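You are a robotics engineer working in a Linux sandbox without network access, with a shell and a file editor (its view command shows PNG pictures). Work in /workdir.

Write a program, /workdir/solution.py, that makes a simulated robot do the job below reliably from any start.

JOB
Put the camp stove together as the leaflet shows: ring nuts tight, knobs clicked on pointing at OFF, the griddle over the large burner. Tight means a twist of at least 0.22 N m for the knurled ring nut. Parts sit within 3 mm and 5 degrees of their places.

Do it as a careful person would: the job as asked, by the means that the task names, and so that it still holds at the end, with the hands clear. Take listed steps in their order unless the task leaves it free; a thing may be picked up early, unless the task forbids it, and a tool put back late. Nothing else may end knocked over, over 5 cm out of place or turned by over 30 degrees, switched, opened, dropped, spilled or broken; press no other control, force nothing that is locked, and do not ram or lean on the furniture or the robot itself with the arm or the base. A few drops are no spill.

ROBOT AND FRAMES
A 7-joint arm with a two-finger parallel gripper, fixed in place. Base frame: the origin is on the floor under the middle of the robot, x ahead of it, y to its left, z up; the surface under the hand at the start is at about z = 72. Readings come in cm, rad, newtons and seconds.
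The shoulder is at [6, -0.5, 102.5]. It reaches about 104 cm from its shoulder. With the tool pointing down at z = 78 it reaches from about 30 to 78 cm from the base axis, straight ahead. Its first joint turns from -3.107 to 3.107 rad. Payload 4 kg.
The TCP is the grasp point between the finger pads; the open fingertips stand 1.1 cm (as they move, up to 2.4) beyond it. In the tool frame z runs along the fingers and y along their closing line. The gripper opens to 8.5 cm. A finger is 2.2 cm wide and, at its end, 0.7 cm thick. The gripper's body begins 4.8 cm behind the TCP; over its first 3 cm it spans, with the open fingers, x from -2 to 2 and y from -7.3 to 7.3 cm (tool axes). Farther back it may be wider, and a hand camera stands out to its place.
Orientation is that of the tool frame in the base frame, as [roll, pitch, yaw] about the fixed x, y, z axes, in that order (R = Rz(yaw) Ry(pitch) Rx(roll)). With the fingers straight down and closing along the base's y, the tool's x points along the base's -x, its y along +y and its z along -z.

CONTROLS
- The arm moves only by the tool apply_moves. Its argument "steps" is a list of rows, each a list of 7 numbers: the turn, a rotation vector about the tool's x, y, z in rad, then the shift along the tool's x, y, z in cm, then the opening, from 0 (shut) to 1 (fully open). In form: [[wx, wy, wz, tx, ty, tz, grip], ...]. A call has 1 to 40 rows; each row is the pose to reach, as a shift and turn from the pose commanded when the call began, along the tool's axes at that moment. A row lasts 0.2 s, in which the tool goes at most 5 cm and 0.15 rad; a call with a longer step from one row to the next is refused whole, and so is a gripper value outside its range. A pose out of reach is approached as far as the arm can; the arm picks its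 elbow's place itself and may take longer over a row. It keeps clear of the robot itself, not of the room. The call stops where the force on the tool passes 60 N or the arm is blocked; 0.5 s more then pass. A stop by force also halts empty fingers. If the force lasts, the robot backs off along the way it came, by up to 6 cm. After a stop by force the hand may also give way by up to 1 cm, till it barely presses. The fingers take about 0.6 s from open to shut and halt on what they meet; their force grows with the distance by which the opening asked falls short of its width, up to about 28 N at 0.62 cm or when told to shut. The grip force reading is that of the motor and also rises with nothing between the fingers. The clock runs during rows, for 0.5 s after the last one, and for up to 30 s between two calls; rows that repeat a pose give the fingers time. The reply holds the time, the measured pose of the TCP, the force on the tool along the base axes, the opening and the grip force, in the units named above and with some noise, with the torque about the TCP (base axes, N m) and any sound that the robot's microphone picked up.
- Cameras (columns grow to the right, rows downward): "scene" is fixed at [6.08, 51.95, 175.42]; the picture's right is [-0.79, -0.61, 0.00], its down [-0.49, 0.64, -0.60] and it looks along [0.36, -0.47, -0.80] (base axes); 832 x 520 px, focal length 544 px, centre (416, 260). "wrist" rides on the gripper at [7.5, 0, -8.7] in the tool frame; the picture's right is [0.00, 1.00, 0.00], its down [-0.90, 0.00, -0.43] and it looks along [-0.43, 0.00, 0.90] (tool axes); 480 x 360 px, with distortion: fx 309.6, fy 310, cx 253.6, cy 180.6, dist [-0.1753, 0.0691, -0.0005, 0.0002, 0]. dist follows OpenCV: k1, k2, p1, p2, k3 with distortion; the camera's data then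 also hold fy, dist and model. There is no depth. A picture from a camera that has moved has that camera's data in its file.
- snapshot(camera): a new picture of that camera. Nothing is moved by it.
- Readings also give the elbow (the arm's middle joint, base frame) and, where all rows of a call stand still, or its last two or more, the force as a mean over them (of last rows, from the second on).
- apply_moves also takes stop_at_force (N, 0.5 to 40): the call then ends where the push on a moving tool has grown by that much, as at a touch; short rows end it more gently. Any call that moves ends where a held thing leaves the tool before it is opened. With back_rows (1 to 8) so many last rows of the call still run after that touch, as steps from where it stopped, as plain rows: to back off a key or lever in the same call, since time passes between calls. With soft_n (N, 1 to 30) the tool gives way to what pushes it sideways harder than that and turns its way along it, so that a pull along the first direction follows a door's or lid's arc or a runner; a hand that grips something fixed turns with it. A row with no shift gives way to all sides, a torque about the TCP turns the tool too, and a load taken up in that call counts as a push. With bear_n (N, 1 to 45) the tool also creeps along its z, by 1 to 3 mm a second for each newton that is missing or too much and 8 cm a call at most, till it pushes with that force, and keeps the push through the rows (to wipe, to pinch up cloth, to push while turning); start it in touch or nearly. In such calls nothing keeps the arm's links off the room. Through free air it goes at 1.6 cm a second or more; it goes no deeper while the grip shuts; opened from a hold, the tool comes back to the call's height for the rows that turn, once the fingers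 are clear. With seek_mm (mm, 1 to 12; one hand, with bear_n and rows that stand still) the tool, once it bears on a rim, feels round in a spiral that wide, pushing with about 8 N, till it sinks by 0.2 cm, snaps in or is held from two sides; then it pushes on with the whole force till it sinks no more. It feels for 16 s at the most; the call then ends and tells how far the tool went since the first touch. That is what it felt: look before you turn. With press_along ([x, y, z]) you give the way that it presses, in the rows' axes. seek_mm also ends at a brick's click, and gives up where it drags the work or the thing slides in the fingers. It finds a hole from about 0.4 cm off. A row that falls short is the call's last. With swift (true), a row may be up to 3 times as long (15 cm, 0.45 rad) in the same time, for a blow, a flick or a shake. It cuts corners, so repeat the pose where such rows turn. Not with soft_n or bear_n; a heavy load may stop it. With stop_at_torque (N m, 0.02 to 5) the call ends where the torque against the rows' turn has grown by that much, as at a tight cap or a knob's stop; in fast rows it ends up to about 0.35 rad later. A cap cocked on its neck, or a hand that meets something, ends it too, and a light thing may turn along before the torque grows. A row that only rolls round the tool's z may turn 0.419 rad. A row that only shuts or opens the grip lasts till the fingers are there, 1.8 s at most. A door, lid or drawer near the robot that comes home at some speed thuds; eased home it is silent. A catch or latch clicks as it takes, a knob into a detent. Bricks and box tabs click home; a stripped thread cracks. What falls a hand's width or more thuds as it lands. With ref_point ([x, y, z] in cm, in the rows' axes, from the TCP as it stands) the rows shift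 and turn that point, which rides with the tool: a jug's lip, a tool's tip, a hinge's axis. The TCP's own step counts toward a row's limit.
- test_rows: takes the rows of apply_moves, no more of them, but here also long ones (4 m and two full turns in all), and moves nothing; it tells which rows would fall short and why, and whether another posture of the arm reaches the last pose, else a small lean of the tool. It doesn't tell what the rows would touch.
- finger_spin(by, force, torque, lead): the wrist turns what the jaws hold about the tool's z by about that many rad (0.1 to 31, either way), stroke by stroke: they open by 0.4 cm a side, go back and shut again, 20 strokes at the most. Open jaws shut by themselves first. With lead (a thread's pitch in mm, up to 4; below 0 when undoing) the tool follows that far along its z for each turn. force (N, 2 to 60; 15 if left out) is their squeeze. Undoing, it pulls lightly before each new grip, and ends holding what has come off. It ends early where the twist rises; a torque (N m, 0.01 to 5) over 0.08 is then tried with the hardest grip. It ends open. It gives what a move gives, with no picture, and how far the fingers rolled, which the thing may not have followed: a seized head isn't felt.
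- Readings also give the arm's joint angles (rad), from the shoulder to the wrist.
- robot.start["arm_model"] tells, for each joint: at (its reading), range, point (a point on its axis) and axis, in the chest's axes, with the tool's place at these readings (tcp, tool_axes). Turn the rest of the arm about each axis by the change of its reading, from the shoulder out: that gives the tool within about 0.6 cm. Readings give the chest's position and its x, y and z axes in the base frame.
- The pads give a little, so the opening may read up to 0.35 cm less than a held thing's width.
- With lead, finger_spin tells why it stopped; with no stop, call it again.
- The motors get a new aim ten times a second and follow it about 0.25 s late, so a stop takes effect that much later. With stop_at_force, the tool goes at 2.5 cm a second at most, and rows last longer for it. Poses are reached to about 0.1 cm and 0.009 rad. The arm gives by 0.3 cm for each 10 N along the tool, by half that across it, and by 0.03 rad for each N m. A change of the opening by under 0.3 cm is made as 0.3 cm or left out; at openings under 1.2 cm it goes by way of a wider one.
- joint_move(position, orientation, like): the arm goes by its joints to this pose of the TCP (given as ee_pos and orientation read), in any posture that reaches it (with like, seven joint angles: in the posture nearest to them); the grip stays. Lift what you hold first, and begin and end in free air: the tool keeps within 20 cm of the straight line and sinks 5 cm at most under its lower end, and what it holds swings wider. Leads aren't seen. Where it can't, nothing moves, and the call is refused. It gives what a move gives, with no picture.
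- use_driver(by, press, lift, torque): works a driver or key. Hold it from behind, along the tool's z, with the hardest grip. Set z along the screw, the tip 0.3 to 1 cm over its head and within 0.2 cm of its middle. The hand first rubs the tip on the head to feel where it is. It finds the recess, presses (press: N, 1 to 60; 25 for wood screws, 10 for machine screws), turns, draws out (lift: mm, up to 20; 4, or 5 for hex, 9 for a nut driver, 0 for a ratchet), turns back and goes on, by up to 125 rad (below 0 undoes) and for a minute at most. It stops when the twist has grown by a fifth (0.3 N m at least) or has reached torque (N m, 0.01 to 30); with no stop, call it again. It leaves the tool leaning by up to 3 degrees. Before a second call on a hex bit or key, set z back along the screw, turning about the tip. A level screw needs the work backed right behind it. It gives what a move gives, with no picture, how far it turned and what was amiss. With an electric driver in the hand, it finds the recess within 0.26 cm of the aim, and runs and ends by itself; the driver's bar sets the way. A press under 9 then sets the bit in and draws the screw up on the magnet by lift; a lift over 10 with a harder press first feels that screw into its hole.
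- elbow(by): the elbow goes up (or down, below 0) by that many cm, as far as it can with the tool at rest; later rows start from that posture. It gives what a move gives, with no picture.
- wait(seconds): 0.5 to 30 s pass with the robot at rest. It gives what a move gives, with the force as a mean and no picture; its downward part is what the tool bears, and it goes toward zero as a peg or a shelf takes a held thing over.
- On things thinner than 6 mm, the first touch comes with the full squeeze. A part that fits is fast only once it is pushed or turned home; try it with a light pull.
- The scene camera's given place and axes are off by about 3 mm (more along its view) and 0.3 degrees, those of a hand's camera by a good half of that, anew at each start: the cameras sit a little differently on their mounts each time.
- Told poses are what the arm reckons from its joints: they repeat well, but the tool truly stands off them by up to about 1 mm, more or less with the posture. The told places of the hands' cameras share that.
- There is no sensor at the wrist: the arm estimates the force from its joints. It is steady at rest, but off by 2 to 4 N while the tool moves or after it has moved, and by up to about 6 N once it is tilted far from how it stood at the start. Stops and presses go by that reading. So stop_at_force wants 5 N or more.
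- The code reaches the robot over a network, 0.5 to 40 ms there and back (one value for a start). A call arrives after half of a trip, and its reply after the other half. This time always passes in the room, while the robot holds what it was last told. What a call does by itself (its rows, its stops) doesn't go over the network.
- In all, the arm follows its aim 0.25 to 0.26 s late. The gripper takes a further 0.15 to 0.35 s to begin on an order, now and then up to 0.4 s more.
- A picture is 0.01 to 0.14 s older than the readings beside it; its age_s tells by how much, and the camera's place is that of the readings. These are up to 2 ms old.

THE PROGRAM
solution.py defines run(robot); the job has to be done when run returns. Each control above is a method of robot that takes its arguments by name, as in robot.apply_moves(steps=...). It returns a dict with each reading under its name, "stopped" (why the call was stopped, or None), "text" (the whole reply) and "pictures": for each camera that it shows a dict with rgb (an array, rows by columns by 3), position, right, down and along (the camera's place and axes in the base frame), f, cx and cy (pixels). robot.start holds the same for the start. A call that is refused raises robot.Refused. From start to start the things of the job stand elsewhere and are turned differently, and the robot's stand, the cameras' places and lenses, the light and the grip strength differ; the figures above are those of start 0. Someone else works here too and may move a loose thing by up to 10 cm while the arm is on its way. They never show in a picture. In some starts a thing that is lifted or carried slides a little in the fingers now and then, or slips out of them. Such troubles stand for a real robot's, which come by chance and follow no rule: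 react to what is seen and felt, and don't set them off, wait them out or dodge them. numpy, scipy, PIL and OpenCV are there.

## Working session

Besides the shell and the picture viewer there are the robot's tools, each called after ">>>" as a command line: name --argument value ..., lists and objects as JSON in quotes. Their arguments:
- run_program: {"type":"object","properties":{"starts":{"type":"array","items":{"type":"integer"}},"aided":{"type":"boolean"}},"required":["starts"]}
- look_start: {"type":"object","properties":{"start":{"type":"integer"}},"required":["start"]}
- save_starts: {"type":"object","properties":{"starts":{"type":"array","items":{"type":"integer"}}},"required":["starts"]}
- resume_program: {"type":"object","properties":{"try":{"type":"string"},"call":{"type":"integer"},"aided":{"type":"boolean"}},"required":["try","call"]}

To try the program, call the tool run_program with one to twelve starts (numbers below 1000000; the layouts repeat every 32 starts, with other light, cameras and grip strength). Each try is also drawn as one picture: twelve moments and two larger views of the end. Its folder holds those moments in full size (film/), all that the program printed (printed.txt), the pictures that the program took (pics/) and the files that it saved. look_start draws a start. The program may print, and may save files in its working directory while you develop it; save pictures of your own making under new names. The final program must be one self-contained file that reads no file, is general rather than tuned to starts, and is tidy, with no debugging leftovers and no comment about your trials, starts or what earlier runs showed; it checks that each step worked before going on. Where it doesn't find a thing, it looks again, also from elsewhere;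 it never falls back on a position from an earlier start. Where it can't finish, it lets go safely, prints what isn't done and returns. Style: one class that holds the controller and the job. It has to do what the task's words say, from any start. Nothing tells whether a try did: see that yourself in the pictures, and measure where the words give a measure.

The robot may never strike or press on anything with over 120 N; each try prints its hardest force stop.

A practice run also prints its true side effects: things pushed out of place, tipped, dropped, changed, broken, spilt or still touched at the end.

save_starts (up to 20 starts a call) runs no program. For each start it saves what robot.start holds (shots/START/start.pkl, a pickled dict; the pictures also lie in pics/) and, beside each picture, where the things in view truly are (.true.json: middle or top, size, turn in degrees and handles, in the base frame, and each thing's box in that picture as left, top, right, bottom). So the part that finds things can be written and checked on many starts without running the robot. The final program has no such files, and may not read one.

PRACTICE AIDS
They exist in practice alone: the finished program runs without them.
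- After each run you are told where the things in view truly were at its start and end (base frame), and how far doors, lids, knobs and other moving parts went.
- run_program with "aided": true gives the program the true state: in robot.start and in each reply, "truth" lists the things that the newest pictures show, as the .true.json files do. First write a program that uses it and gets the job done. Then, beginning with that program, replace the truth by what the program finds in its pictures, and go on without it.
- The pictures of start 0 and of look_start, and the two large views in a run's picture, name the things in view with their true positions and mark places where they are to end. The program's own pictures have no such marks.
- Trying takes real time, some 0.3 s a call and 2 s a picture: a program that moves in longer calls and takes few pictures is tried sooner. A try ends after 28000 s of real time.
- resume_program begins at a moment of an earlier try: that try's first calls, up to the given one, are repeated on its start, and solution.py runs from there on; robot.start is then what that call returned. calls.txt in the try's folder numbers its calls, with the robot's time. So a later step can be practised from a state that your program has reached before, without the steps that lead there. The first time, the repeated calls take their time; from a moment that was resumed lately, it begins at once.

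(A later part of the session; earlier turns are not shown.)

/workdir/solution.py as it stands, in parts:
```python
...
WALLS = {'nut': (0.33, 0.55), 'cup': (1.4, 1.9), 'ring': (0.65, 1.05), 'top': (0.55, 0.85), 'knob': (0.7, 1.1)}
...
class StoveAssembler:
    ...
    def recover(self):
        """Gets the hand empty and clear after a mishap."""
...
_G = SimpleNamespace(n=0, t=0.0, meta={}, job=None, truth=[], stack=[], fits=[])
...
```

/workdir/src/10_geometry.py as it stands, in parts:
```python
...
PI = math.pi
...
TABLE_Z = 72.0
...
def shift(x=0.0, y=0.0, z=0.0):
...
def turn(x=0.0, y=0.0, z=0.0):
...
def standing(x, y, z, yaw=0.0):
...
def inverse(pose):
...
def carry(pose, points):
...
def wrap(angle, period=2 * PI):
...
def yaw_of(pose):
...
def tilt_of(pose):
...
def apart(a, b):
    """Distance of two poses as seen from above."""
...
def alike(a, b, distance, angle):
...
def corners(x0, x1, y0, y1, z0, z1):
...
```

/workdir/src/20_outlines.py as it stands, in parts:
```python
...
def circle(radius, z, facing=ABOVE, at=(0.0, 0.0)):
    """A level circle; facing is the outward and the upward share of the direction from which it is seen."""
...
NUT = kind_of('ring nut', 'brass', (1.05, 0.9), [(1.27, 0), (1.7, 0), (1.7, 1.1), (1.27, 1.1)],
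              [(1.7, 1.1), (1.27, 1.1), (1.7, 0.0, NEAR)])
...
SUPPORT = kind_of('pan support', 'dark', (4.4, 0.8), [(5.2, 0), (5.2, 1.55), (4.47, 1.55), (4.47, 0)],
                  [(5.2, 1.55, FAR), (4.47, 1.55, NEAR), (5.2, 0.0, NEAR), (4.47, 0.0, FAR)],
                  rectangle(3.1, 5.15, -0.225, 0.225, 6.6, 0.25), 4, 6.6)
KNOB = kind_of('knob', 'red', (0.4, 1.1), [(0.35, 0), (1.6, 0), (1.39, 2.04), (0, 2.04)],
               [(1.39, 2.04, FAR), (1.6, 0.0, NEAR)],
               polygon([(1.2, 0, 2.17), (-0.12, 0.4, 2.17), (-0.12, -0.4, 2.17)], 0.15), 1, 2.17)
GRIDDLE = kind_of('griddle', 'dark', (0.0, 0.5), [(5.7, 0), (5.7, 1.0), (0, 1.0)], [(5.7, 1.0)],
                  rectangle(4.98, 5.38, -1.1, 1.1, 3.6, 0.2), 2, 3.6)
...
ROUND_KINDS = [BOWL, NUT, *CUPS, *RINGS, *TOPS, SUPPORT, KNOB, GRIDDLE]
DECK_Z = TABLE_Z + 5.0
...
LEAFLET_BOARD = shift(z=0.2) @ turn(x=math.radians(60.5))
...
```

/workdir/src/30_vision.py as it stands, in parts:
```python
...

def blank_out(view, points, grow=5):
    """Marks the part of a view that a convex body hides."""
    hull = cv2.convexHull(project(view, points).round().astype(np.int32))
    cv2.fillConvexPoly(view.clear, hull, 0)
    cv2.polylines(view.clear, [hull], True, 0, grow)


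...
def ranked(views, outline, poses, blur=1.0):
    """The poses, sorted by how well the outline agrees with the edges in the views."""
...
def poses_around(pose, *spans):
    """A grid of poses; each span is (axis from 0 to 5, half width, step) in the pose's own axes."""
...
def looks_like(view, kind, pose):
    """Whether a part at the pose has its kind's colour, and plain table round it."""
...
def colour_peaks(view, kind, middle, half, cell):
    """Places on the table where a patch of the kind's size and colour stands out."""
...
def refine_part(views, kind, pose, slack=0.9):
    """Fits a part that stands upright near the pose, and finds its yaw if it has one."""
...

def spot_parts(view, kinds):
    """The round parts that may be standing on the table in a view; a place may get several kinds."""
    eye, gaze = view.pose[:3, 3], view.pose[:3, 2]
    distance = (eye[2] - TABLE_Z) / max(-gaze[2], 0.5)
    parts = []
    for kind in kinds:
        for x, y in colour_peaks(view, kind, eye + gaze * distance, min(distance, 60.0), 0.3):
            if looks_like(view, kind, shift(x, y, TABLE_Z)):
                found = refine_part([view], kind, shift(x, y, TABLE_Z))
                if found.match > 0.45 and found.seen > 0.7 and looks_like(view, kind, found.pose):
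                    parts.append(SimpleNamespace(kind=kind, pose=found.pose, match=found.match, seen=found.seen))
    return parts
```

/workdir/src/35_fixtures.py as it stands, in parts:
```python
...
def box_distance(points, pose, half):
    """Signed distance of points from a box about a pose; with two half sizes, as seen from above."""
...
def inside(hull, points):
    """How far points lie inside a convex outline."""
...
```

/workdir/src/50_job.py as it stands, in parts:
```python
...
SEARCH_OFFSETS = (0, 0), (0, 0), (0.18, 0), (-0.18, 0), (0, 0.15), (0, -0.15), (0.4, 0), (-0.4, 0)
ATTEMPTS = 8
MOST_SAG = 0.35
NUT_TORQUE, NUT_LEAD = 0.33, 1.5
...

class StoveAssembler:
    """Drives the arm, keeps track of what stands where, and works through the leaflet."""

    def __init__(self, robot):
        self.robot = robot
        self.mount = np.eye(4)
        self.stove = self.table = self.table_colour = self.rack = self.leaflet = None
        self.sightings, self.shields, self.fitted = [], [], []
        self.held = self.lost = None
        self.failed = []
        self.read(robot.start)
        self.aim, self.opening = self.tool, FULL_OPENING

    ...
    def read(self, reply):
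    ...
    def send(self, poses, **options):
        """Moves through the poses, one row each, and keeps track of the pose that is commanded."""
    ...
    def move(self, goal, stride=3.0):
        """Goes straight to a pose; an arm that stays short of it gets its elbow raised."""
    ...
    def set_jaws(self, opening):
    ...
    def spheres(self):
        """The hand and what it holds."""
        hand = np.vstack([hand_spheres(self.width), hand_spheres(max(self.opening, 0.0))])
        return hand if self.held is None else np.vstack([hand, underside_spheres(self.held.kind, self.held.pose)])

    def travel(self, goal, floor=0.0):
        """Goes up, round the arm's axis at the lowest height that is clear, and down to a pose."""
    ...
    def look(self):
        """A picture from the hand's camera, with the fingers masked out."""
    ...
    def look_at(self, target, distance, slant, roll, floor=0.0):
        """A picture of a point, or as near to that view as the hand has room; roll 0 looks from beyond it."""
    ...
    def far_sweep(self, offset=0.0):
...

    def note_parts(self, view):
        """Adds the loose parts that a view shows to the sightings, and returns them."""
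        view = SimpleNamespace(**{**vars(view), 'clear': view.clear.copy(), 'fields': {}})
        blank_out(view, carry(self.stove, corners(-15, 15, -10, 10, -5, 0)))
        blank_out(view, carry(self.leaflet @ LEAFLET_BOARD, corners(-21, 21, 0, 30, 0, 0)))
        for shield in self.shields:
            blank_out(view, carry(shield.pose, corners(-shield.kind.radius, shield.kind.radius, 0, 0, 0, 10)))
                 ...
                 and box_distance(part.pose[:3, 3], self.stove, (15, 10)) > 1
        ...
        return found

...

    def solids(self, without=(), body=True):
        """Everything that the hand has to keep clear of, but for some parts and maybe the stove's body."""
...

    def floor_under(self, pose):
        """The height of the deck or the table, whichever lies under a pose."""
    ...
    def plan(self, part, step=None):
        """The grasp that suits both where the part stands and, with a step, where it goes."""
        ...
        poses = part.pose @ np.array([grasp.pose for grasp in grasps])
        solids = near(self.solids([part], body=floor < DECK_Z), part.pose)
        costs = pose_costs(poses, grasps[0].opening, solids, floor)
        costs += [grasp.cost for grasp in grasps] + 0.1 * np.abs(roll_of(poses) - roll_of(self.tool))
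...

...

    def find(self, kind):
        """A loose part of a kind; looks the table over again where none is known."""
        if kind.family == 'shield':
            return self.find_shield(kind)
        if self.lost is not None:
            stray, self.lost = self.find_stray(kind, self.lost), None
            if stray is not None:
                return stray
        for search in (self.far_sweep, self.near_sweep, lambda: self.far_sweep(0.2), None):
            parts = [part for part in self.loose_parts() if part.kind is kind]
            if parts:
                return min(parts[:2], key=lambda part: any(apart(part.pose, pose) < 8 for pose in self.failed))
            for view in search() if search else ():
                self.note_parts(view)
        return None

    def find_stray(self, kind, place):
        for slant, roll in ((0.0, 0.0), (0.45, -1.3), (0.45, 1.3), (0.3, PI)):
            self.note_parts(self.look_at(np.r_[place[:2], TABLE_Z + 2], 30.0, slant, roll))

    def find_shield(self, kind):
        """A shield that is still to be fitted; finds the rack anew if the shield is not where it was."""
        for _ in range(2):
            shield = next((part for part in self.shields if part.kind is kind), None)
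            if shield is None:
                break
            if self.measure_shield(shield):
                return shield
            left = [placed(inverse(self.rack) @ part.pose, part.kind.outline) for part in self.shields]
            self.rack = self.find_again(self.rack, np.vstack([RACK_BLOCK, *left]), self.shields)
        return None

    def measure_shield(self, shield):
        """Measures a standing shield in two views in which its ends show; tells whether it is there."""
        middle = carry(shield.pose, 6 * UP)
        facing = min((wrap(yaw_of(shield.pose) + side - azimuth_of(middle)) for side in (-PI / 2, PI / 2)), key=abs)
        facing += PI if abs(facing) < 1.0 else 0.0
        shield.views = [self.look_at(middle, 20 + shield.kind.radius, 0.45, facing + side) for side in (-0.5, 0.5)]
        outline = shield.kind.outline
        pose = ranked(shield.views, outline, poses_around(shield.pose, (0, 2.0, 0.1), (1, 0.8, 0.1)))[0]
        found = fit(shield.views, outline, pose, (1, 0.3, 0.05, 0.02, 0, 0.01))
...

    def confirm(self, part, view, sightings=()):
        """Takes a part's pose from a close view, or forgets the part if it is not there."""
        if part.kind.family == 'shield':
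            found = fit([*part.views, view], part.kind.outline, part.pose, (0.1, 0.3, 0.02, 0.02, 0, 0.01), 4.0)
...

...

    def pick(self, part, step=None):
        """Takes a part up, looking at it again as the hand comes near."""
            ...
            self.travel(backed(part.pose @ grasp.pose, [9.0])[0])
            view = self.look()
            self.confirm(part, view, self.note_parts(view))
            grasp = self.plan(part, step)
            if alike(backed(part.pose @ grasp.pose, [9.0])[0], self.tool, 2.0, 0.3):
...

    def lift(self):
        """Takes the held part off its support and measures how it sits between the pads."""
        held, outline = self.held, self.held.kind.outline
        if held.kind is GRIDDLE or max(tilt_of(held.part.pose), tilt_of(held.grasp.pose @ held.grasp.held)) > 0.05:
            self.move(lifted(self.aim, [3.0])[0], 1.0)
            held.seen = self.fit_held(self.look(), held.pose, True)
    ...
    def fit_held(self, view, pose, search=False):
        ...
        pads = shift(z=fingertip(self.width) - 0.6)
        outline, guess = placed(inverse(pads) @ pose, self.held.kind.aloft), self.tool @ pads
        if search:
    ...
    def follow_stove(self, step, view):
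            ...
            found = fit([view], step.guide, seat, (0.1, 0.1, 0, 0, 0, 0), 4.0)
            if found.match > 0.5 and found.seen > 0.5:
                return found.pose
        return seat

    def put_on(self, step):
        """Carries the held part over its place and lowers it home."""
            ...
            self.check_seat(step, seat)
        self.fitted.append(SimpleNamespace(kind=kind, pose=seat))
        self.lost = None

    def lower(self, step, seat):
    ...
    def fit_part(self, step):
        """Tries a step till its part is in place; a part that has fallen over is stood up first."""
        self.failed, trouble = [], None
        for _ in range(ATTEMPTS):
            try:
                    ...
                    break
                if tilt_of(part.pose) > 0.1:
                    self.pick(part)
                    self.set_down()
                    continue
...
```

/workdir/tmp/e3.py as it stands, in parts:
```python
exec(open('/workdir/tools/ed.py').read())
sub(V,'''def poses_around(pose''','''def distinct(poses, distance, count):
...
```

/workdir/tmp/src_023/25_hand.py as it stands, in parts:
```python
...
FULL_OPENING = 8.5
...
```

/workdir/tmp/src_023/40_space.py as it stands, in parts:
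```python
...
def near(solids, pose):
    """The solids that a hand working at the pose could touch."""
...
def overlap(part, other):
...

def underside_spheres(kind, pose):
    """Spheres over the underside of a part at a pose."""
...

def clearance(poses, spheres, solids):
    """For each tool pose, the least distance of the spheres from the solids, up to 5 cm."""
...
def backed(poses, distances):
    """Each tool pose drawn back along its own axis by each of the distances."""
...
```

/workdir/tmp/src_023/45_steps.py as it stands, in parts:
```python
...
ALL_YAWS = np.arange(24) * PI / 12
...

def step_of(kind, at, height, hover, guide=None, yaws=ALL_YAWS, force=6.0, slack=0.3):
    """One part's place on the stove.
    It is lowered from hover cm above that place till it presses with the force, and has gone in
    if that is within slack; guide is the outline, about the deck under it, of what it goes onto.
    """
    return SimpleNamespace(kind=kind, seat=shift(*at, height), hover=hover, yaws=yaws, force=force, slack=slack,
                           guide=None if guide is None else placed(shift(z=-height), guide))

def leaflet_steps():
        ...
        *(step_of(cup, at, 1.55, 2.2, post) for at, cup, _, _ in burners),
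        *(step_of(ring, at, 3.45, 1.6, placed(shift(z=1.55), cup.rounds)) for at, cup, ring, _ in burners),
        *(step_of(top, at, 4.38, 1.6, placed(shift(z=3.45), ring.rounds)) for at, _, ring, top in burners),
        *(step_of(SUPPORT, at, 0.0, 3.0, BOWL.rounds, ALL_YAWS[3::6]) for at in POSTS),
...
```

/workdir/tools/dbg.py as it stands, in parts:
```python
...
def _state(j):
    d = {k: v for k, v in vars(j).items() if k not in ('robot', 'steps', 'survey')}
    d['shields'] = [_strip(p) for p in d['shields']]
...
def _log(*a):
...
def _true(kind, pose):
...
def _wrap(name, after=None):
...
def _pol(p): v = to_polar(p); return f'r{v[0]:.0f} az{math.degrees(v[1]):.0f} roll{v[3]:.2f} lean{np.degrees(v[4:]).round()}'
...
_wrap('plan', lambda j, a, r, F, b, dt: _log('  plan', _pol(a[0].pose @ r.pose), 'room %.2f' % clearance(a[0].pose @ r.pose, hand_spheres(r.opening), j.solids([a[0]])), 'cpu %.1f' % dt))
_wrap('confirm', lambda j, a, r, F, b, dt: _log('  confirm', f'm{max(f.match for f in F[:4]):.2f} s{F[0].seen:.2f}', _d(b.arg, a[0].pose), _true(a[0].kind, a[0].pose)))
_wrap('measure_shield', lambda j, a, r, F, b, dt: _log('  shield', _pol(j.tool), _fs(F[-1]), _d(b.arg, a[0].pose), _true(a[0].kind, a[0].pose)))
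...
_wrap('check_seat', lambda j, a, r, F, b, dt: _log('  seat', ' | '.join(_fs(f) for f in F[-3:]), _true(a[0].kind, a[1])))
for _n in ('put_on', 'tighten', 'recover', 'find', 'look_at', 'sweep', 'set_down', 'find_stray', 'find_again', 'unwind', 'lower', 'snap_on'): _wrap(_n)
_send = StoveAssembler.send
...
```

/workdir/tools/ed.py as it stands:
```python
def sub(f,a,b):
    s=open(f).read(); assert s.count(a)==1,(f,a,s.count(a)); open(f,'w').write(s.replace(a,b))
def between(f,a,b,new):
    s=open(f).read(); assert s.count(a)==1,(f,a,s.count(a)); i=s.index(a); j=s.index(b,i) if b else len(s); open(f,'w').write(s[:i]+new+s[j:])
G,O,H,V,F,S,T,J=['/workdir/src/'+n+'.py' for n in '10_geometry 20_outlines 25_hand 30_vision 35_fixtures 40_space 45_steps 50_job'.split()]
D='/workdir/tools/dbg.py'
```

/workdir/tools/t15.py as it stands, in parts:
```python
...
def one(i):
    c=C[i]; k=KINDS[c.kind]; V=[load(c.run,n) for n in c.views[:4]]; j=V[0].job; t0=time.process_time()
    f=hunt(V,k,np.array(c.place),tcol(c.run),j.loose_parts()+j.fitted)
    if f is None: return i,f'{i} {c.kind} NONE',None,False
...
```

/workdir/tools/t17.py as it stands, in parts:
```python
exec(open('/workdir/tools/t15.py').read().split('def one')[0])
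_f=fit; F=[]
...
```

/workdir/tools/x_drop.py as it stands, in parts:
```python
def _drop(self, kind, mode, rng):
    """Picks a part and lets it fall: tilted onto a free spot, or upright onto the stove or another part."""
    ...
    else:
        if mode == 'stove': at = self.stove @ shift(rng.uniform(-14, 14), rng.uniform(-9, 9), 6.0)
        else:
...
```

View /workdir/tmp/a.png

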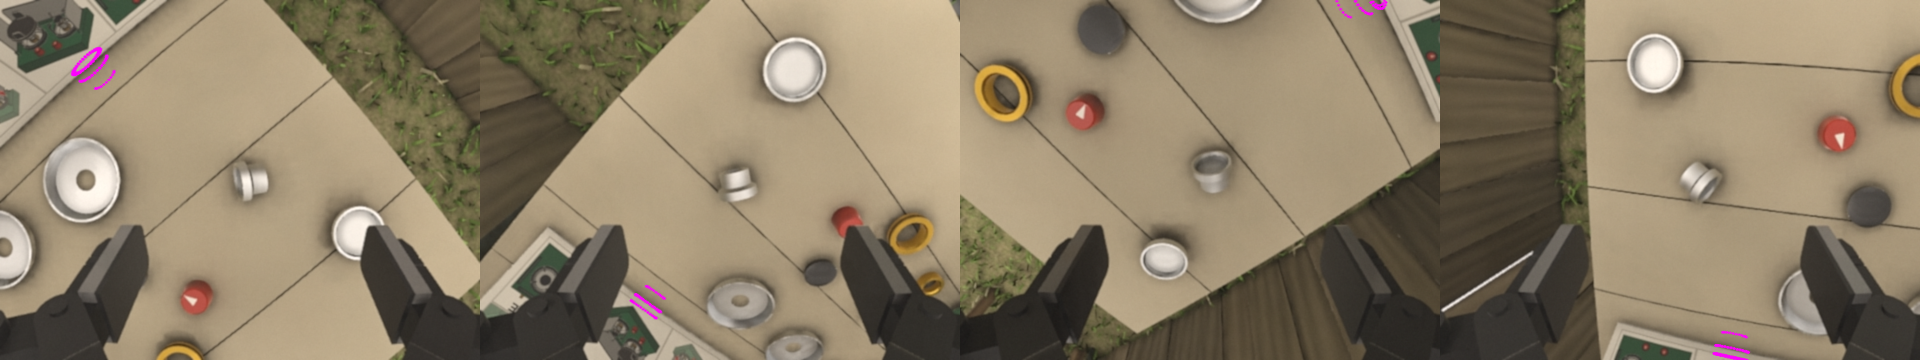

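```bash
cd /workdir; grep -n "aloft" -B1 -A1 tmp/src_023/20_outlines.py; cat > tmp/e.py <<'EOF'
exec(open('/workdir/tools/ed.py').read())
# ---- vision: hints
between(V,"def spot_parts(","",'''def spot_parts(view, kinds):
    """The round parts that a view may show on the table; a place may get several kinds.

    Those that are not upright have the kind's colour but not its outline.
    """
    eye, gaze = view.pose[:3, 3], view.pose[:3, 2]
    distance = (eye[2] - TABLE_Z) / max(-gaze[2], 0.5)
    parts = []
    for kind in kinds:
        for x, y in colour_peaks(view, kind, eye + gaze * distance, min(distance, 60.0), 0.3):
            if looks_like(view, kind, shift(x, y, TABLE_Z)):
                found = refine_part([view], kind, shift(x, y, TABLE_Z))
                upright = found.match > 0.45 and found.seen > 0.7 and looks_like(view, kind, found.pose)
                weight = found.match ** 2 * found.seen * 50 / np.linalg.norm(found.pose[:3, 3] - eye)
                parts.append(SimpleNamespace(kind=kind, pose=found.pose, match=found.match, upright=upright,
                                             weight=weight))
    return parts


''')
sub(V,"def blank_out(",'''def copy_of(view):
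    return SimpleNamespace(**{**vars(view), 'clear': view.clear.copy(), 'fields': {}})


def blank_out(''')
between(S,"def underside_spheres(","def clearance(",'''def part_spheres(kind, pose):
    """Points all over a part at a pose, as spheres of no size."""
    if kind.family == 'shield':
        points = np.outer(np.linspace(-kind.radius, kind.radius, 17), (1, 0, 0))
    else:
        inner = [circle(kind.radius * share, 0.0)[::4, :3] for share in (0.1, 0.5)]
        points = np.vstack([np.unique(kind.body[:, :3], axis=0)[::2], *inner])
    return np.c_[carry(pose, points), np.zeros(len(points))]


''')
s=open(J).read().replace('underside_spheres','part_spheres'); open(J,'w').write(s)
sub(J,"ATTEMPTS = 8\n","STRAY_VIEWS = (0.0, 0.0), (0.45, -1.6), (0.35, PI), (0.45, 1.6)\nATTEMPTS = 12\n")
sub(J,"""        self.sightings, self.shields, self.fitted = [], [], []
        self.held = self.lost = None
""","""        self.sightings, self.hints, self.shields, self.fitted = [], [], [], []
        self.held = self.lost = self.stray = None
""")
between(J,"    def note_parts(","    def solids(",'''    def unhidden(self, view):
        """A view with the leaflet and the loose shields masked out."""
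        view = copy_of(view)
        blank_out(view, carry(self.leaflet @ LEAFLET_BOARD, corners(-21.5, 21.5, -0.5, 30.5, -1, 0)))
        for shield in self.shields:
            blank_out(view, carry(shield.pose, corners(-shield.kind.radius, shield.kind.radius, 0, 0, 0, 10)))
        return view

    def note_parts(self, view):
        """Notes the loose parts that a view shows, and returns those that stand upright."""
        view = self.unhidden(view)
        blank_out(view, carry(self.stove, corners(-15, 15, -10, 10, -5, 0)))
        found = [part for part in spot_parts(view, ROUND_KINDS) if inside(self.table, part.pose[:3, 3]) > -2
                 and box_distance(part.pose[:3, 3], self.stove, (15, 10)) > 1
                 and box_distance(part.pose[:3, 3], self.rack, (14, 3.5)) > 1]
        upright = [part for part in found if part.upright]
        self.sightings += upright
        self.hints += [part for part in found if not part.upright]
        return upright

    def forget(self, part):
        self.sightings = [other for other in self.sightings if not overlap(part, other)]

    def loose_parts(self):
        return settled(self.sightings)

''')
sub(J,"class StoveAssembler:",'''def settled(sightings):
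    """One part for each place that has sightings: of the kind that they favour, the surest first."""
    parts, left = [], sorted(sightings, key=lambda part: -part.weight)
    while left:
        here = [part for part in left if overlap(part, left[0])]
        left = [part for part in left if not overlap(part, left[0])]
        votes = [sum(other.weight for other in here if other.kind is part.kind) for part in here]
        parts.append((max(votes), here[int(np.argmax(votes))]))
    return [part for _, part in sorted(parts, key=lambda entry: -entry[0])]


def in_place(step, seat, pose):
    """Whether a part at a pose is as it should be on its seat."""
    change = inverse(seat) @ pose
    twist = np.abs(wrap(yaw_of(change) - np.array(step.yaws))).min() if step.kind.symmetry else 0.0
    return np.linalg.norm(change[:3, 3]) < 0.25 and max(tilt_of(change), twist) < 0.075


class StoveAssembler:''')
sub(J,"""        solids = near(self.solids([part], body=floor < DECK_Z), part.pose)
""","""        solids = [solid for solid in near(self.solids([part], body=floor < DECK_Z), part.pose)
                  if part.kind is SUPPORT or floor < DECK_Z or apart(solid.pose, part.pose) > 0.6]
""")
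between(J,"    def find(self","    def find_shield(",'''    def find(self, kind):
        """A loose part of a kind; looks where one was lost, and over the whole table if none is known."""
        if kind.family == 'shield':
            return self.find_shield(kind)
        place, self.lost, self.stray, self.hints = self.lost, None, None, []
        stray = None if place is None else self.find_stray(kind, place)
        if stray is not None:
            return stray
        for search in (self.far_sweep, self.near_sweep, lambda: self.far_sweep(0.2), list):
            parts = [part for part in self.loose_parts() if part.kind is kind]
            if parts:
                return min(parts[:2], key=lambda part: any(apart(part.pose, pose) < 8 for pose in self.failed))
            for view in search():
                self.note_parts(view)
        hints = [hint for hint in settled(self.hints + self.sightings) if hint.kind.colour == kind.colour]
        for hint in sorted(hints, key=lambda hint: hint.upright)[:5]:
            self.forget(hint)
            stray = self.find_stray(kind, hint.pose[:3, 3])
            if stray is not None:
                return stray
            self.sightings += [hint] * hint.upright
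        return None

    def find_stray(self, kind, place):
        """Looks for a part that may have fallen near a place, from afar and then from close by."""
        self.opening, others = FULL_OPENING, self.loose_parts() + self.fitted
        place = np.r_[place[:2], TABLE_Z + 2]
        for distance in (30.0, 20.0):
            views = [self.unhidden(self.look_at(place, distance, *angles, floor=88.0)) for angles in STRAY_VIEWS]
            found = hunt(views, kind, place, self.table_colour, others)
            if found is None or found.match < 0.25:
                return None
            place = (found.pose @ kind.middle)[:3, 3]
        if found.match < 0.42:
            return None
        pose, floor = found.pose, self.floor_under(found.pose)
        if kind is NUT and tilt_of(pose) > PI / 2:
            pose = pose @ shift(z=kind.height) @ turn(x=PI)
        level = tilt_of(pose) * kind.radius < 0.25 and abs(pose[2, 3] - floor) < 0.3
        if level:
            pose = standing(*place[:2], floor)
        if kind.symmetry and tilt_of(pose) < 0.7:
            pose = ranked(views, kind.marks, poses_around(pose, (5, PI / kind.symmetry, 0.02)))[0]
        part = SimpleNamespace(kind=kind, pose=pose, upright=level, weight=10.0)
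        if level and not any(overlap(part, other) for other in others):
            self.sightings.append(part)
        else:
            self.stray = part
        return part

''')
sub(J,'''    def confirm(self, part, view, sightings=()):
        """Takes a part's pose from a close view, or forgets the part if it is not there."""
''','''    def confirm(self, part, view, wide=False):
        """Takes a part's pose from a close view, or forgets the part if it is not there.

        A wide view also shows what stands round the part.
        """
        if part is self.stray:
            return
        sightings = self.note_parts(view) if wide else []
''')
sub(J,"""            view = self.look()
            self.confirm(part, view, self.note_parts(view))
""","""            self.confirm(part, self.look(), wide=True)
""")
between(J,'''    def pick(self''',"    def lift(",'''    def approach(self, part, step):
        """Brings the open hand before a part, looking at it again on the way; returns the grasp."""
        try:
            grasp = self.plan(part, step)
        except RuntimeError:
            self.confirm(part, self.look_at(part.pose[:3, 3], 25.0, 0.0, 0.0))
            grasp = self.plan(part, step)
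        for _ in range(3):
            self.opening = grasp.opening
            self.travel(backed(part.pose @ grasp.pose, [9.0])[0])
            self.confirm(part, self.look(), wide=True)
            grasp = self.plan(part, step)
            if alike(backed(part.pose @ grasp.pose, [9.0])[0], self.tool, 2.0, 0.3):
                break
        self.move(backed(part.pose @ grasp.pose, [2.4])[0])
        self.confirm(part, self.look())
        return grasp

    def pick(self, part, step=None):
        """Takes a part up, with a grasp that suits its step if there is one."""
        self.failed.append(part.pose)
        grasp = self.approach(part, step)
        goal = self.failed[-1] = part.pose @ grasp.pose
        self.move(backed(goal, [2.1])[0])
        if part is not self.stray:
            self.forget(part)
        self.lost = part.pose[:3, 3]
        self.send(backed(goal, (1.7, 1.3, 0.9, 0.6, 0.35, 0.15, 0.0, 0.0)), stop_at_force=8.0)
        if not alike(self.tool, goal, 0.25, 0.04):
            raise RuntimeError(f'the fingers met something on their way to the {part.kind.name}')
        self.set_jaws(max(grasp.width - 0.8, 0.0))
        if not max(0.5 * grasp.width, grasp.width - 0.4) < self.width < grasp.width + 0.35:
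            raise RuntimeError(f'the fingers did not close on the {part.kind.name}')
        self.failed.pop()
        self.held = SimpleNamespace(kind=part.kind, pose=grasp.held, grasp=grasp, width=self.width, part=part)
        if part.kind.family == 'shield':
            self.shields = [other for other in self.shields if other is not part]
            self.send(backed(self.aim, np.arange(1, 9) * 0.4))
        else:
            self.lift()

''')
sub(J,"""        held, outline = self.held, self.held.kind.outline
        if held.kind is GRIDDLE or max(tilt_of(held.part.pose), tilt_of(held.grasp.pose @ held.grasp.held)) > 0.05:
""","""        held, stray = self.held, self.held.part is self.stray
        outline = held.outline = held.kind.body if stray or held.kind is GRIDDLE else held.kind.outline
        if stray or held.kind is GRIDDLE or tilt_of(held.grasp.pose @ held.grasp.held) > 0.05:
""")
sub(J,"self.held.kind.aloft","self.held.outline")
sub(J,"held.kind.aloft","held.outline")
sub(J,"""        view = SimpleNamespace(**{**vars(view), 'clear': view.clear.copy(), 'fields': {}})
        if kind is not SUPPORT""","""        view = copy_of(view)
        if kind is not SUPPORT""")
sub(J,"""            if found.match > 0.5 and found.seen > 0.5:
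                return found.pose
        return seat
""","""            if found.match > 0.5 and found.seen > 0.5:
                inward = (seat - found.pose)[:3, 3]
                return shift(*inward * min(1.0, step.play / (np.linalg.norm(inward) + 1e-9))) @ found.pose
        return seat
""")
sub(T,"yaws=ALL_YAWS, force=6.0, slack=0.3):","yaws=ALL_YAWS, force=6.0, slack=0.3, play=0.0):")
sub(T,"""of what it goes onto.
""","""of what it goes onto.
    Where that stands off its own place, the part is set nearer to the right place by the play.
""")
sub(T,"force=force, slack=slack,\n                           guide=","force=force, slack=slack,\n                           play=play, guide=")
sub(T,"cup.rounds)) for","cup.rounds), play=0.07) for")
sub(T,"ring.rounds)) for","ring.rounds), play=0.07) for")
sub(J,"""                if tilt_of(part.pose) > 0.1:
                    self.pick(part)
""","""                if step.kind not in (NUT, KNOB) and in_place(step, self.stove @ step.seat, part.pose):
                    self.forget(part)
                    self.fitted.append(part)
                    return
                if part is self.stray:
                    self.pick(part)
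""")
sub(J,"step.kind not in (NUT, KNOB) and","step.kind.family not in ('nut', 'knob', 'shield') and")
sub(J,"        self.failed, trouble = [], None\n","        self.failed, self.lost, trouble = [], None, None\n")
sub(J,"""        self.fitted.append(SimpleNamespace(kind=kind, pose=seat))
        self.lost = None
""","""        self.fitted.append(SimpleNamespace(kind=kind, pose=seat))
""")
sub(D,"for _n in ('put_on',","""_hunt = hunt
def hunt(views, kind, *a):
    f = _hunt(views, kind, *a)
    _log('  stray hunt', kind.name, f and 'm%.2f t%.0f %s' % (f.match, math.degrees(tilt_of(f.pose)), (f.pose @ kind.middle)[:3, 3]), f and _true(kind, f.pose)); return f
_wrap('plan_rest', lambda j, a, r, F, b, dt: _log('  rest', _pol(r), 'part tilt %.0f' % math.degrees(tilt_of(r @ j.held.pose)), 'cpu %.1f' % dt))
for _n in ('put_on',""")
sub(D,"if k not in ('robot', 'steps', 'survey')","if k not in ('robot', 'steps', 'survey', 'hints')")
sub(D,"_wrap('confirm', lambda j, a, r, F, b, dt: _log('  confirm', f'm{max(f.match for f in F[:4]):.2f} s{F[0].seen:.2f}'","_wrap('confirm', lambda j, a, r, F, b, dt: F and _log('  confirm', f'm{max(f.match for f in F[-5:]):.2f} s{F[-1].seen:.2f}'")
sub('/workdir/tools/t15.py',"f=hunt(V,k,","f=hunt([j.unhidden(v) for v in V],k,")
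EOF
python3 tmp/e.py && python3 tools/build.py dbg && python3 tools/t15.py 24 1 7 52; sed -n 1,30p tools/t10.py
```

```text
61-
62:def kind_of(name, colour, radius, height, circles, patch, marks=None, symmetry=0, aloft=None):
63-    """Describes a round part.
--
65-    patch is the inner radius and the height of its coloured face; marks show its yaw, and repeat
66:    symmetry times in a turn; aloft is its outline in the hand, if that differs.
67-    """
--
73-        patch=patch, face=circle((radius + patch[0]) / 2, patch[1])[:, :3], rounds=rounds,
74:        marks=marks, symmetry=symmetry, outline=outline, aloft=outline if aloft is None else aloft)
75-
ok 2 scores [0.47, 0.63]
7 knobknob sc0.48 t96 z73.5  7s 
52 knobknob sc0.52 t96 z73.5  6s 
# offline feasibility over all layouts, from the true places
exec(open('tools/h.py').read())
def world(s):
    T=truth(s); j=StoveAssembler(Fake()); b=T[0]
    j.stove=standing(*b['centre'][:2],77,math.radians(b['yaw']))@shift(y=-.6)
    j.leaflet=shift(300,300,72)
    for t in T[1:]:
        k=[k for k in KINDS.values() if k.name in t['name']][0]
        yaw=math.radians(t['yaw']+{SUPPORT.name:45,GRIDDLE.name:90,KNOB.name:90}.get(k.name,0))
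        p=SimpleNamespace(kind=k,pose=standing(*t['centre'][:2],73 if k.family=='shield' else 72,yaw),weight=1.)
        (j.shields if k.family=='shield' else j.sightings).append(p)
        if k is LONG_SHIELD: L=p.pose
    S=[p for p in j.shields if p.kind is SHORT_SHIELD][0]
    if (inverse(L)@S.pose)[1,3]>0: L=L@turn(z=PI)
    j.rack=L@shift(0,-2.1,-1)
    return j
if __name__=='__main__':
  for s in (map(int,sys.argv[1:]) if sys.argv[1:] else range(32)):
    j=world(s)
    for st in leaflet_steps():
        c=[p for p in j.loose_parts()+j.shields if p.kind is st.kind]
        if c:
            p=c[0]
            try:
                g=j.plan(p,st); P=p.pose@g.pose; v=to_polar(P)
                poses,costs=j.placings(st,j.stove@st.seat,g.held,g.opening)
                c0=pose_costs(P[None],g.opening,j.solids([p]),72)[0]
                if c0>.9 or costs.min()>.9 or g.cost>1.3: print(s,st.kind.name,'r%.0f roll %.1f'%(v[0],v[3]),np.degrees(v[4:]).round(),'cost grasp %.1f pick %.1f place %.1f'%(g.cost,c0,costs.min()))
            except RuntimeError as e: print(s,'FAIL',e,p.pose[:2,3], (inverse(j.rack)@p.pose)[:2,3])
            j.forget(p) if p.kind.family!='shield' else None; j.shields=[q for q in j.shields if q is not p]
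```

```bash
cd /workdir; cat > tmp/e.py <<'EOF'
exec(open('/workdir/tools/ed.py').read())
between(J,"        hints = [hint for hint in settled(","    def find_stray(",'''        hints = [hint for hint in self.hints
                 if hint.kind is kind and not any(overlap(hint, part) for part in self.loose_parts())]
        strays = (self.find_stray(kind, hint.pose[:3, 3]) for hint in settled(hints)[:4])
        return next(filter(None, strays), None)

''')
sub(J,"part = SimpleNamespace(kind=kind, pose=pose, upright=level, weight=10.0)","part = SimpleNamespace(kind=kind, pose=pose, weight=10.0)")
sub('/workdir/tools/x_drop.py',"rng.uniform(-9, 9), 6.0)","rng.uniform(-9, 9), 6.5 if len(self.fitted) < 11 else 9.0)")
EOF
python3 tmp/e.py; cat > tools/x_e2e.py <<'EOF'
_SKIP = True
_G.pending = None
_orig, _find = StoveAssembler.fit_part, StoveAssembler.find
def _fp3(self, step):
    rng = np.random.default_rng(int(abs(self.stove[0, 3]) * 10) + len(self.fitted)); kind = step.kind
    if kind.family != 'shield' and rng.random() < _P_DROP:
        mode = [170, 170, 100, 100, 'stove', 'part'][rng.integers(6)] if kind.family in WALLS else ['stove', 'part'][rng.integers(2)]
        try:
            _G.pending = _drop(self, kind, mode, rng); _log('DROP', kind.name, mode, _G.pending)
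        except (RuntimeError, TypeError, AttributeError, ValueError) as e:
            _log('DROP FAILED', kind.name, mode, e)
            if self.held is not None: self.recover(); _G.pending = self.lost
    return _orig(self, step)
def _find2(self, kind):
    if _G.pending is not None: self.lost, _G.pending = _G.pending, None
    return _find(self, kind)
StoveAssembler.fit_part, StoveAssembler.find = _fp3, _find2
_P_DROP = 0.6
EOF
cat tools/x_drop.py tools/x_e2e.py > tmp/x.py; X=tmp/x.py python3 tools/build.py dbg; python3 -m pyflakes solution.py 2>/dev/null | head
```

```text
(no output)
```

>>> run_program --starts '[2,12,13,15]' --aided true

```text
start 2: the program ran to its end; ended at 1718 s after 676 calls; force stops 0; side effects: none; picture: runs/025_start2/film.png
truly, at the start (base frame, cm): camp stove body middle [34.4, 36.0, 75.9], turned -44.0 degrees; drip bowl middle [65.5, 28.8, 72.7], turned -35.0 degrees; large burner cup middle [40.2, 8.4, 73.2], turned -83.0 degrees; large flame ring middle [53.1, 0.0, 72.7], turned -100.0 degrees; large burner top middle [-0.8, 63.4, 72.6], turned 141.0 degrees; pan support middle [27.4, 65.5, 75.3], turned -51.0 degrees; drip bowl middle [72.7, 12.8, 72.7], turned 126.0 degrees; small burner cup middle [59.5, 21.5, 73.2], turned 132.0 degrees; small flame ring middle [57.3, 9.0, 72.7], turned -17.0 degrees; small burner top middle [46.2, 19.1, 72.6], turned -70.0 degrees; pan support middle [10.7, 76.4, 75.3], turned -118.0 degrees; short wind shield middle [43.6, 49.3, 78.0], turned -46.0 degrees; short wind shield middle [53.9, 38.7, 78.0], turned -46.0 degrees; long wind shield middle [51.7, 47.0, 78.0], turned -46.0 degrees; pitta griddle middle [12.7, 53.3, 73.8], turned -33.0 degrees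; knurled ring nut middle [49.3, 13.5, 72.5], turned 46.0 degrees
truly, at the end (base frame, cm): camp stove body middle [34.4, 36.0, 75.9], turned -44.0 degrees; drip bowl middle [40.2, 31.7, 77.7], turned 26.0 degrees; pan support middle [29.9, 41.8, 80.3], turned -135.0 degrees; drip bowl middle [30.0, 41.8, 77.7], turned 84.0 degrees; small burner cup middle [40.2, 31.8, 79.8], turned 152.0 degrees; small flame ring middle [40.3, 31.7, 81.2], turned -1.0 degrees; small burner top middle [40.3, 31.8, 82.0], turned 163.0 degrees; pan support middle [40.2, 31.6, 80.3], turned -134.0 degrees; short wind shield middle [25.3, 46.8, 82.0], turned 46.0 degrees; short wind shield middle [45.4, 27.2, 82.0], turned 46.0 degrees; long wind shield middle [40.1, 41.9, 82.0], turned -44.0 degrees; pitta griddle middle [29.8, 41.7, 84.7], turned -44.0 degrees; knurled ring nut middle [29.9, 41.8, 77.8], turned 47.0 degrees; control knob middle [25.8, 33.0, 78.4], turned -44.0 degrees; control knob middle [31.5, 27.4, 78.4], turned -45.0 degrees; slotted shield stand middle [50.0, 45.3, 73.4], turned -47.0 degrees
562 s13 MISHAP in pick : the arm fell short of a pose
fitted 18, 1 notes

start 12: the program ran to its end; ended at 2281 s after 924 calls; force stops 0; side effects: none; picture: runs/025_start12/film.png
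truly, at the start (base frame, cm): camp stove body middle [48.3, 15.9, 75.9], turned -90.0 degrees; drip bowl middle [69.0, -6.0, 72.7], turned -62.0 degrees; large burner cup middle [34.1, -27.4, 73.2], turned -14.0 degrees; large flame ring middle [44.2, -18.9, 72.7], turned 64.0 degrees; large burner top middle [42.7, 62.4, 72.6], turned 100.0 degrees; pan support middle [61.4, 39.9, 75.3], turned -72.0 degrees; drip bowl middle [60.5, -28.5, 72.7], turned -152.0 degrees; small burner cup middle [32.8, -2.5, 73.2], turned -116.0 degrees; small flame ring middle [57.9, -15.2, 72.7], turned -5.0 degrees; small burner top middle [46.5, -5.9, 72.6], turned 92.0 degrees; pan support middle [65.7, 57.5, 75.3], turned 117.0 degrees; short wind shield middle [66.7, 25.0, 78.0], turned -101.0 degrees; short wind shield middle [64.0, 10.5, 78.0], turned -101.0 degrees; long wind shield middle [69.5, 17.0, 78.0], turned -101.0 degrees; pitta griddle middle [39.3, 41.2, 73.8], turned 172.0 degrees; knurled ring nut middle [37.0, -10.6, 72.5], turned -32.0 degrees
truly, at the end (base frame, cm): camp stove body middle [48.3, 15.9, 75.9], turned -90.0 degrees; drip bowl middle [49.3, 23.1, 77.7], turned -29.0 degrees; pan support middle [49.2, 23.1, 80.3], turned -180.0 degrees; drip bowl middle [49.4, 8.8, 77.7], turned 159.0 degrees; small burner cup middle [49.4, 8.7, 79.8], turned -100.0 degrees; small flame ring middle [49.5, 8.8, 81.2], turned 4.0 degrees; small burner top middle [49.5, 8.8, 82.0], turned 119.0 degrees; pan support middle [49.4, 8.8, 80.3], turned 1.0 degrees; short wind shield middle [49.6, 29.9, 82.0], turned -180.0 degrees; short wind shield middle [49.8, 1.9, 82.0], turned 0.0 degrees; long wind shield middle [56.5, 16.0, 82.0], turned -90.0 degrees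; pitta griddle middle [49.2, 23.2, 84.7], turned 90.0 degrees; knurled ring nut middle [49.3, 8.7, 77.8], turned -15.0 degrees; control knob middle [40.1, 19.9, 78.4], turned -89.0 degrees; control knob middle [40.1, 11.9, 78.4], turned -89.0 degrees; slotted shield stand middle [67.5, 17.3, 73.4], turned -101.0 degrees
349 s6 MISHAP in put_on : a move was stopped: stopped in row 7: the held thing left the tool; the commanded pose is n
469 s8 MISHAP in set_down : a move was stopped: stopped in row 17: the held thing left the tool; the commanded pose i
522 s8 MISHAP in pick/confirm : the large burner top is not where it was
813 s14 MISHAP in put_on : a move was stopped: stopped in row 4: the held thing left the tool; the commanded pose is n
fitted 18, 4 notes

start 13: the program ran to its end; ended at 2235 s after 897 calls; force stops 0; side effects: none; picture: runs/025_start13/film.png
truly, at the start (base frame, cm): camp stove body middle [44.6, 0.0, 75.9], turned -90.0 degrees; drip bowl middle [64.1, -19.4, 72.7], turned -101.0 degrees; large burner cup middle [28.5, -36.5, 73.2], turned 10.0 degrees; large flame ring middle [37.5, -37.1, 72.7], turned -32.0 degrees; large burner top middle [28.5, 18.9, 72.6], turned 179.0 degrees; pan support middle [53.8, 25.3, 75.3], turned -84.0 degrees; drip bowl middle [62.2, -37.5, 72.7], turned 44.0 degrees; small burner cup middle [29.2, -0.1, 73.2], turned -153.0 degrees; small flame ring middle [49.5, -35.0, 72.7], turned -54.0 degrees; small burner top middle [29.8, -19.8, 72.6], turned 113.0 degrees; pan support middle [71.9, 29.5, 75.3], turned -24.0 degrees; short wind shield middle [61.7, 9.2, 78.0], turned -82.0 degrees; short wind shield middle [63.7, -5.5, 78.0], turned -82.0 degrees; long wind shield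 middle [66.9, 2.4, 78.0], turned -82.0 degrees; pitta griddle middle [40.2, 22.6, 73.8], turned 88.0 degrees; knurled ring nut middle [40.5, -24.0, 72.5], turned -100.0 degrees
truly, at the end (base frame, cm): camp stove body middle [44.6, 0.0, 75.9], turned -90.0 degrees; drip bowl middle [45.6, -7.2, 77.7], turned 35.0 degrees; pan support middle [42.5, -24.2, 76.5], turned 90.0 degrees; drip bowl middle [45.6, 7.2, 77.7], turned 89.0 degrees; small burner top middle [45.6, -7.2, 82.0], turned 143.0 degrees; pan support middle [45.7, 7.3, 80.3], turned -90.0 degrees; short wind shield middle [45.9, 14.0, 82.0], turned 0.0 degrees; short wind shield middle [46.0, -14.0, 82.0], turned 0.0 degrees; long wind shield middle [52.8, 0.0, 82.0], turned -90.0 degrees; pitta griddle middle [45.6, 7.3, 84.7], turned 90.0 degrees; control knob middle [36.4, 4.0, 78.4], turned -90.0 degrees; knurled ring nut middle [45.6, 7.2, 77.8], turned 30.0 degrees; control knob middle [36.4, -4.0, 78.4], turned -90.0 degrees; slotted shield stand middle [65.3, 2.2, 73.4], turned -82.0 degrees
303 s5 MISHAP in pick : the arm fell short of a pose
309 s5 MISHAP in pick : the arm fell short of a pose
316 s5 MISHAP in pick : the arm fell short of a pose
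323 s5 MISHAP in pick : the arm fell short of a pose
373 s7 MISHAP in pick : a move was stopped: stopped in row 5: the held thing left the tool; the commanded pose is now
fitted 18, 8 notes

start 15: the program ran to its end; ended at 1763 s after 732 calls; force stops 0; side effects: none; picture: runs/025_start15/film.png
truly, at the start (base frame, cm): camp stove body middle [45.3, 10.0, 75.9], turned 82.0 degrees; drip bowl middle [67.7, -14.8, 72.7], turned -102.0 degrees; large burner cup middle [57.0, -42.0, 73.2], turned -14.0 degrees; large flame ring middle [45.0, -22.7, 72.7], turned -88.0 degrees; large burner top middle [37.2, 45.1, 72.6], turned -155.0 degrees; pan support middle [67.1, 34.8, 75.3], turned -97.0 degrees; drip bowl middle [66.8, -27.8, 72.7], turned -22.0 degrees; small burner cup middle [38.5, -29.8, 73.2], turned 81.0 degrees; small flame ring middle [67.1, -5.3, 72.7], turned 5.0 degrees; small burner top middle [56.1, -25.3, 72.6], turned -134.0 degrees; pan support middle [73.1, 52.1, 75.3], turned 14.0 degrees; short wind shield middle [62.9, 19.9, 78.0], turned -89.0 degrees; short wind shield middle [63.1, 5.1, 78.0], turned -89.0 degrees; long wind shield middle [67.2, 12.5, 78.0], turned -89.0 degrees; pitta griddle middle [46.2, 33.7, 73.8], turned -91.0 degrees; knurled ring nut middle [46.5, -12.5, 72.5], turned 143.0 degrees
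truly, at the end (base frame, cm): camp stove body middle [45.3, 10.0, 75.9], turned 81.0 degrees; drip bowl middle [43.3, 3.0, 77.7], turned -103.0 degrees; pan support middle [43.3, 3.0, 80.3], turned 82.0 degrees; drip bowl middle [45.4, 17.3, 77.7], turned 29.0 degrees; small burner cup middle [45.4, 17.3, 79.8], turned 147.0 degrees; small flame ring middle [45.4, 17.3, 81.2], turned -164.0 degrees; small burner top middle [45.4, 17.3, 82.0], turned -42.0 degrees; pan support middle [45.4, 17.2, 80.3], turned -99.0 degrees; short wind shield middle [41.8, -3.6, 82.0], turned -9.0 degrees; short wind shield middle [46.0, 24.2, 82.0], turned -8.0 degrees; long wind shield middle [67.6, 12.6, 78.0], turned -89.0 degrees; pitta griddle middle [43.4, 3.0, 84.7], turned -98.0 degrees; knurled ring nut middle [45.4, 17.3, 77.8], turned 144.0 degrees; control knob middle [54.0, 12.8, 78.4], turned 81.0 degrees; control knob middle [52.8, 4.8, 78.4], turned 81.0 degrees; slotted shield stand middle [65.6, 12.5, 73.4], turned -89.0 degrees
453 s10 MISHAP in set_down/press_down : a move was stopped: stopped in row 12: the held thing left the tool; the comma
516 s12 MISHAP in pick : the fingers met something on their way to the knob
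519 s12 MISHAP in pick/confirm : the knob is not where it was
730 s17 MISHAP in pick : a move was stopped: stopped in row 8: the held thing left the tool; the commanded pose is now
731 s17 SKIP long wind shield no long wind shield was found
fitted 18, 5 notes
```

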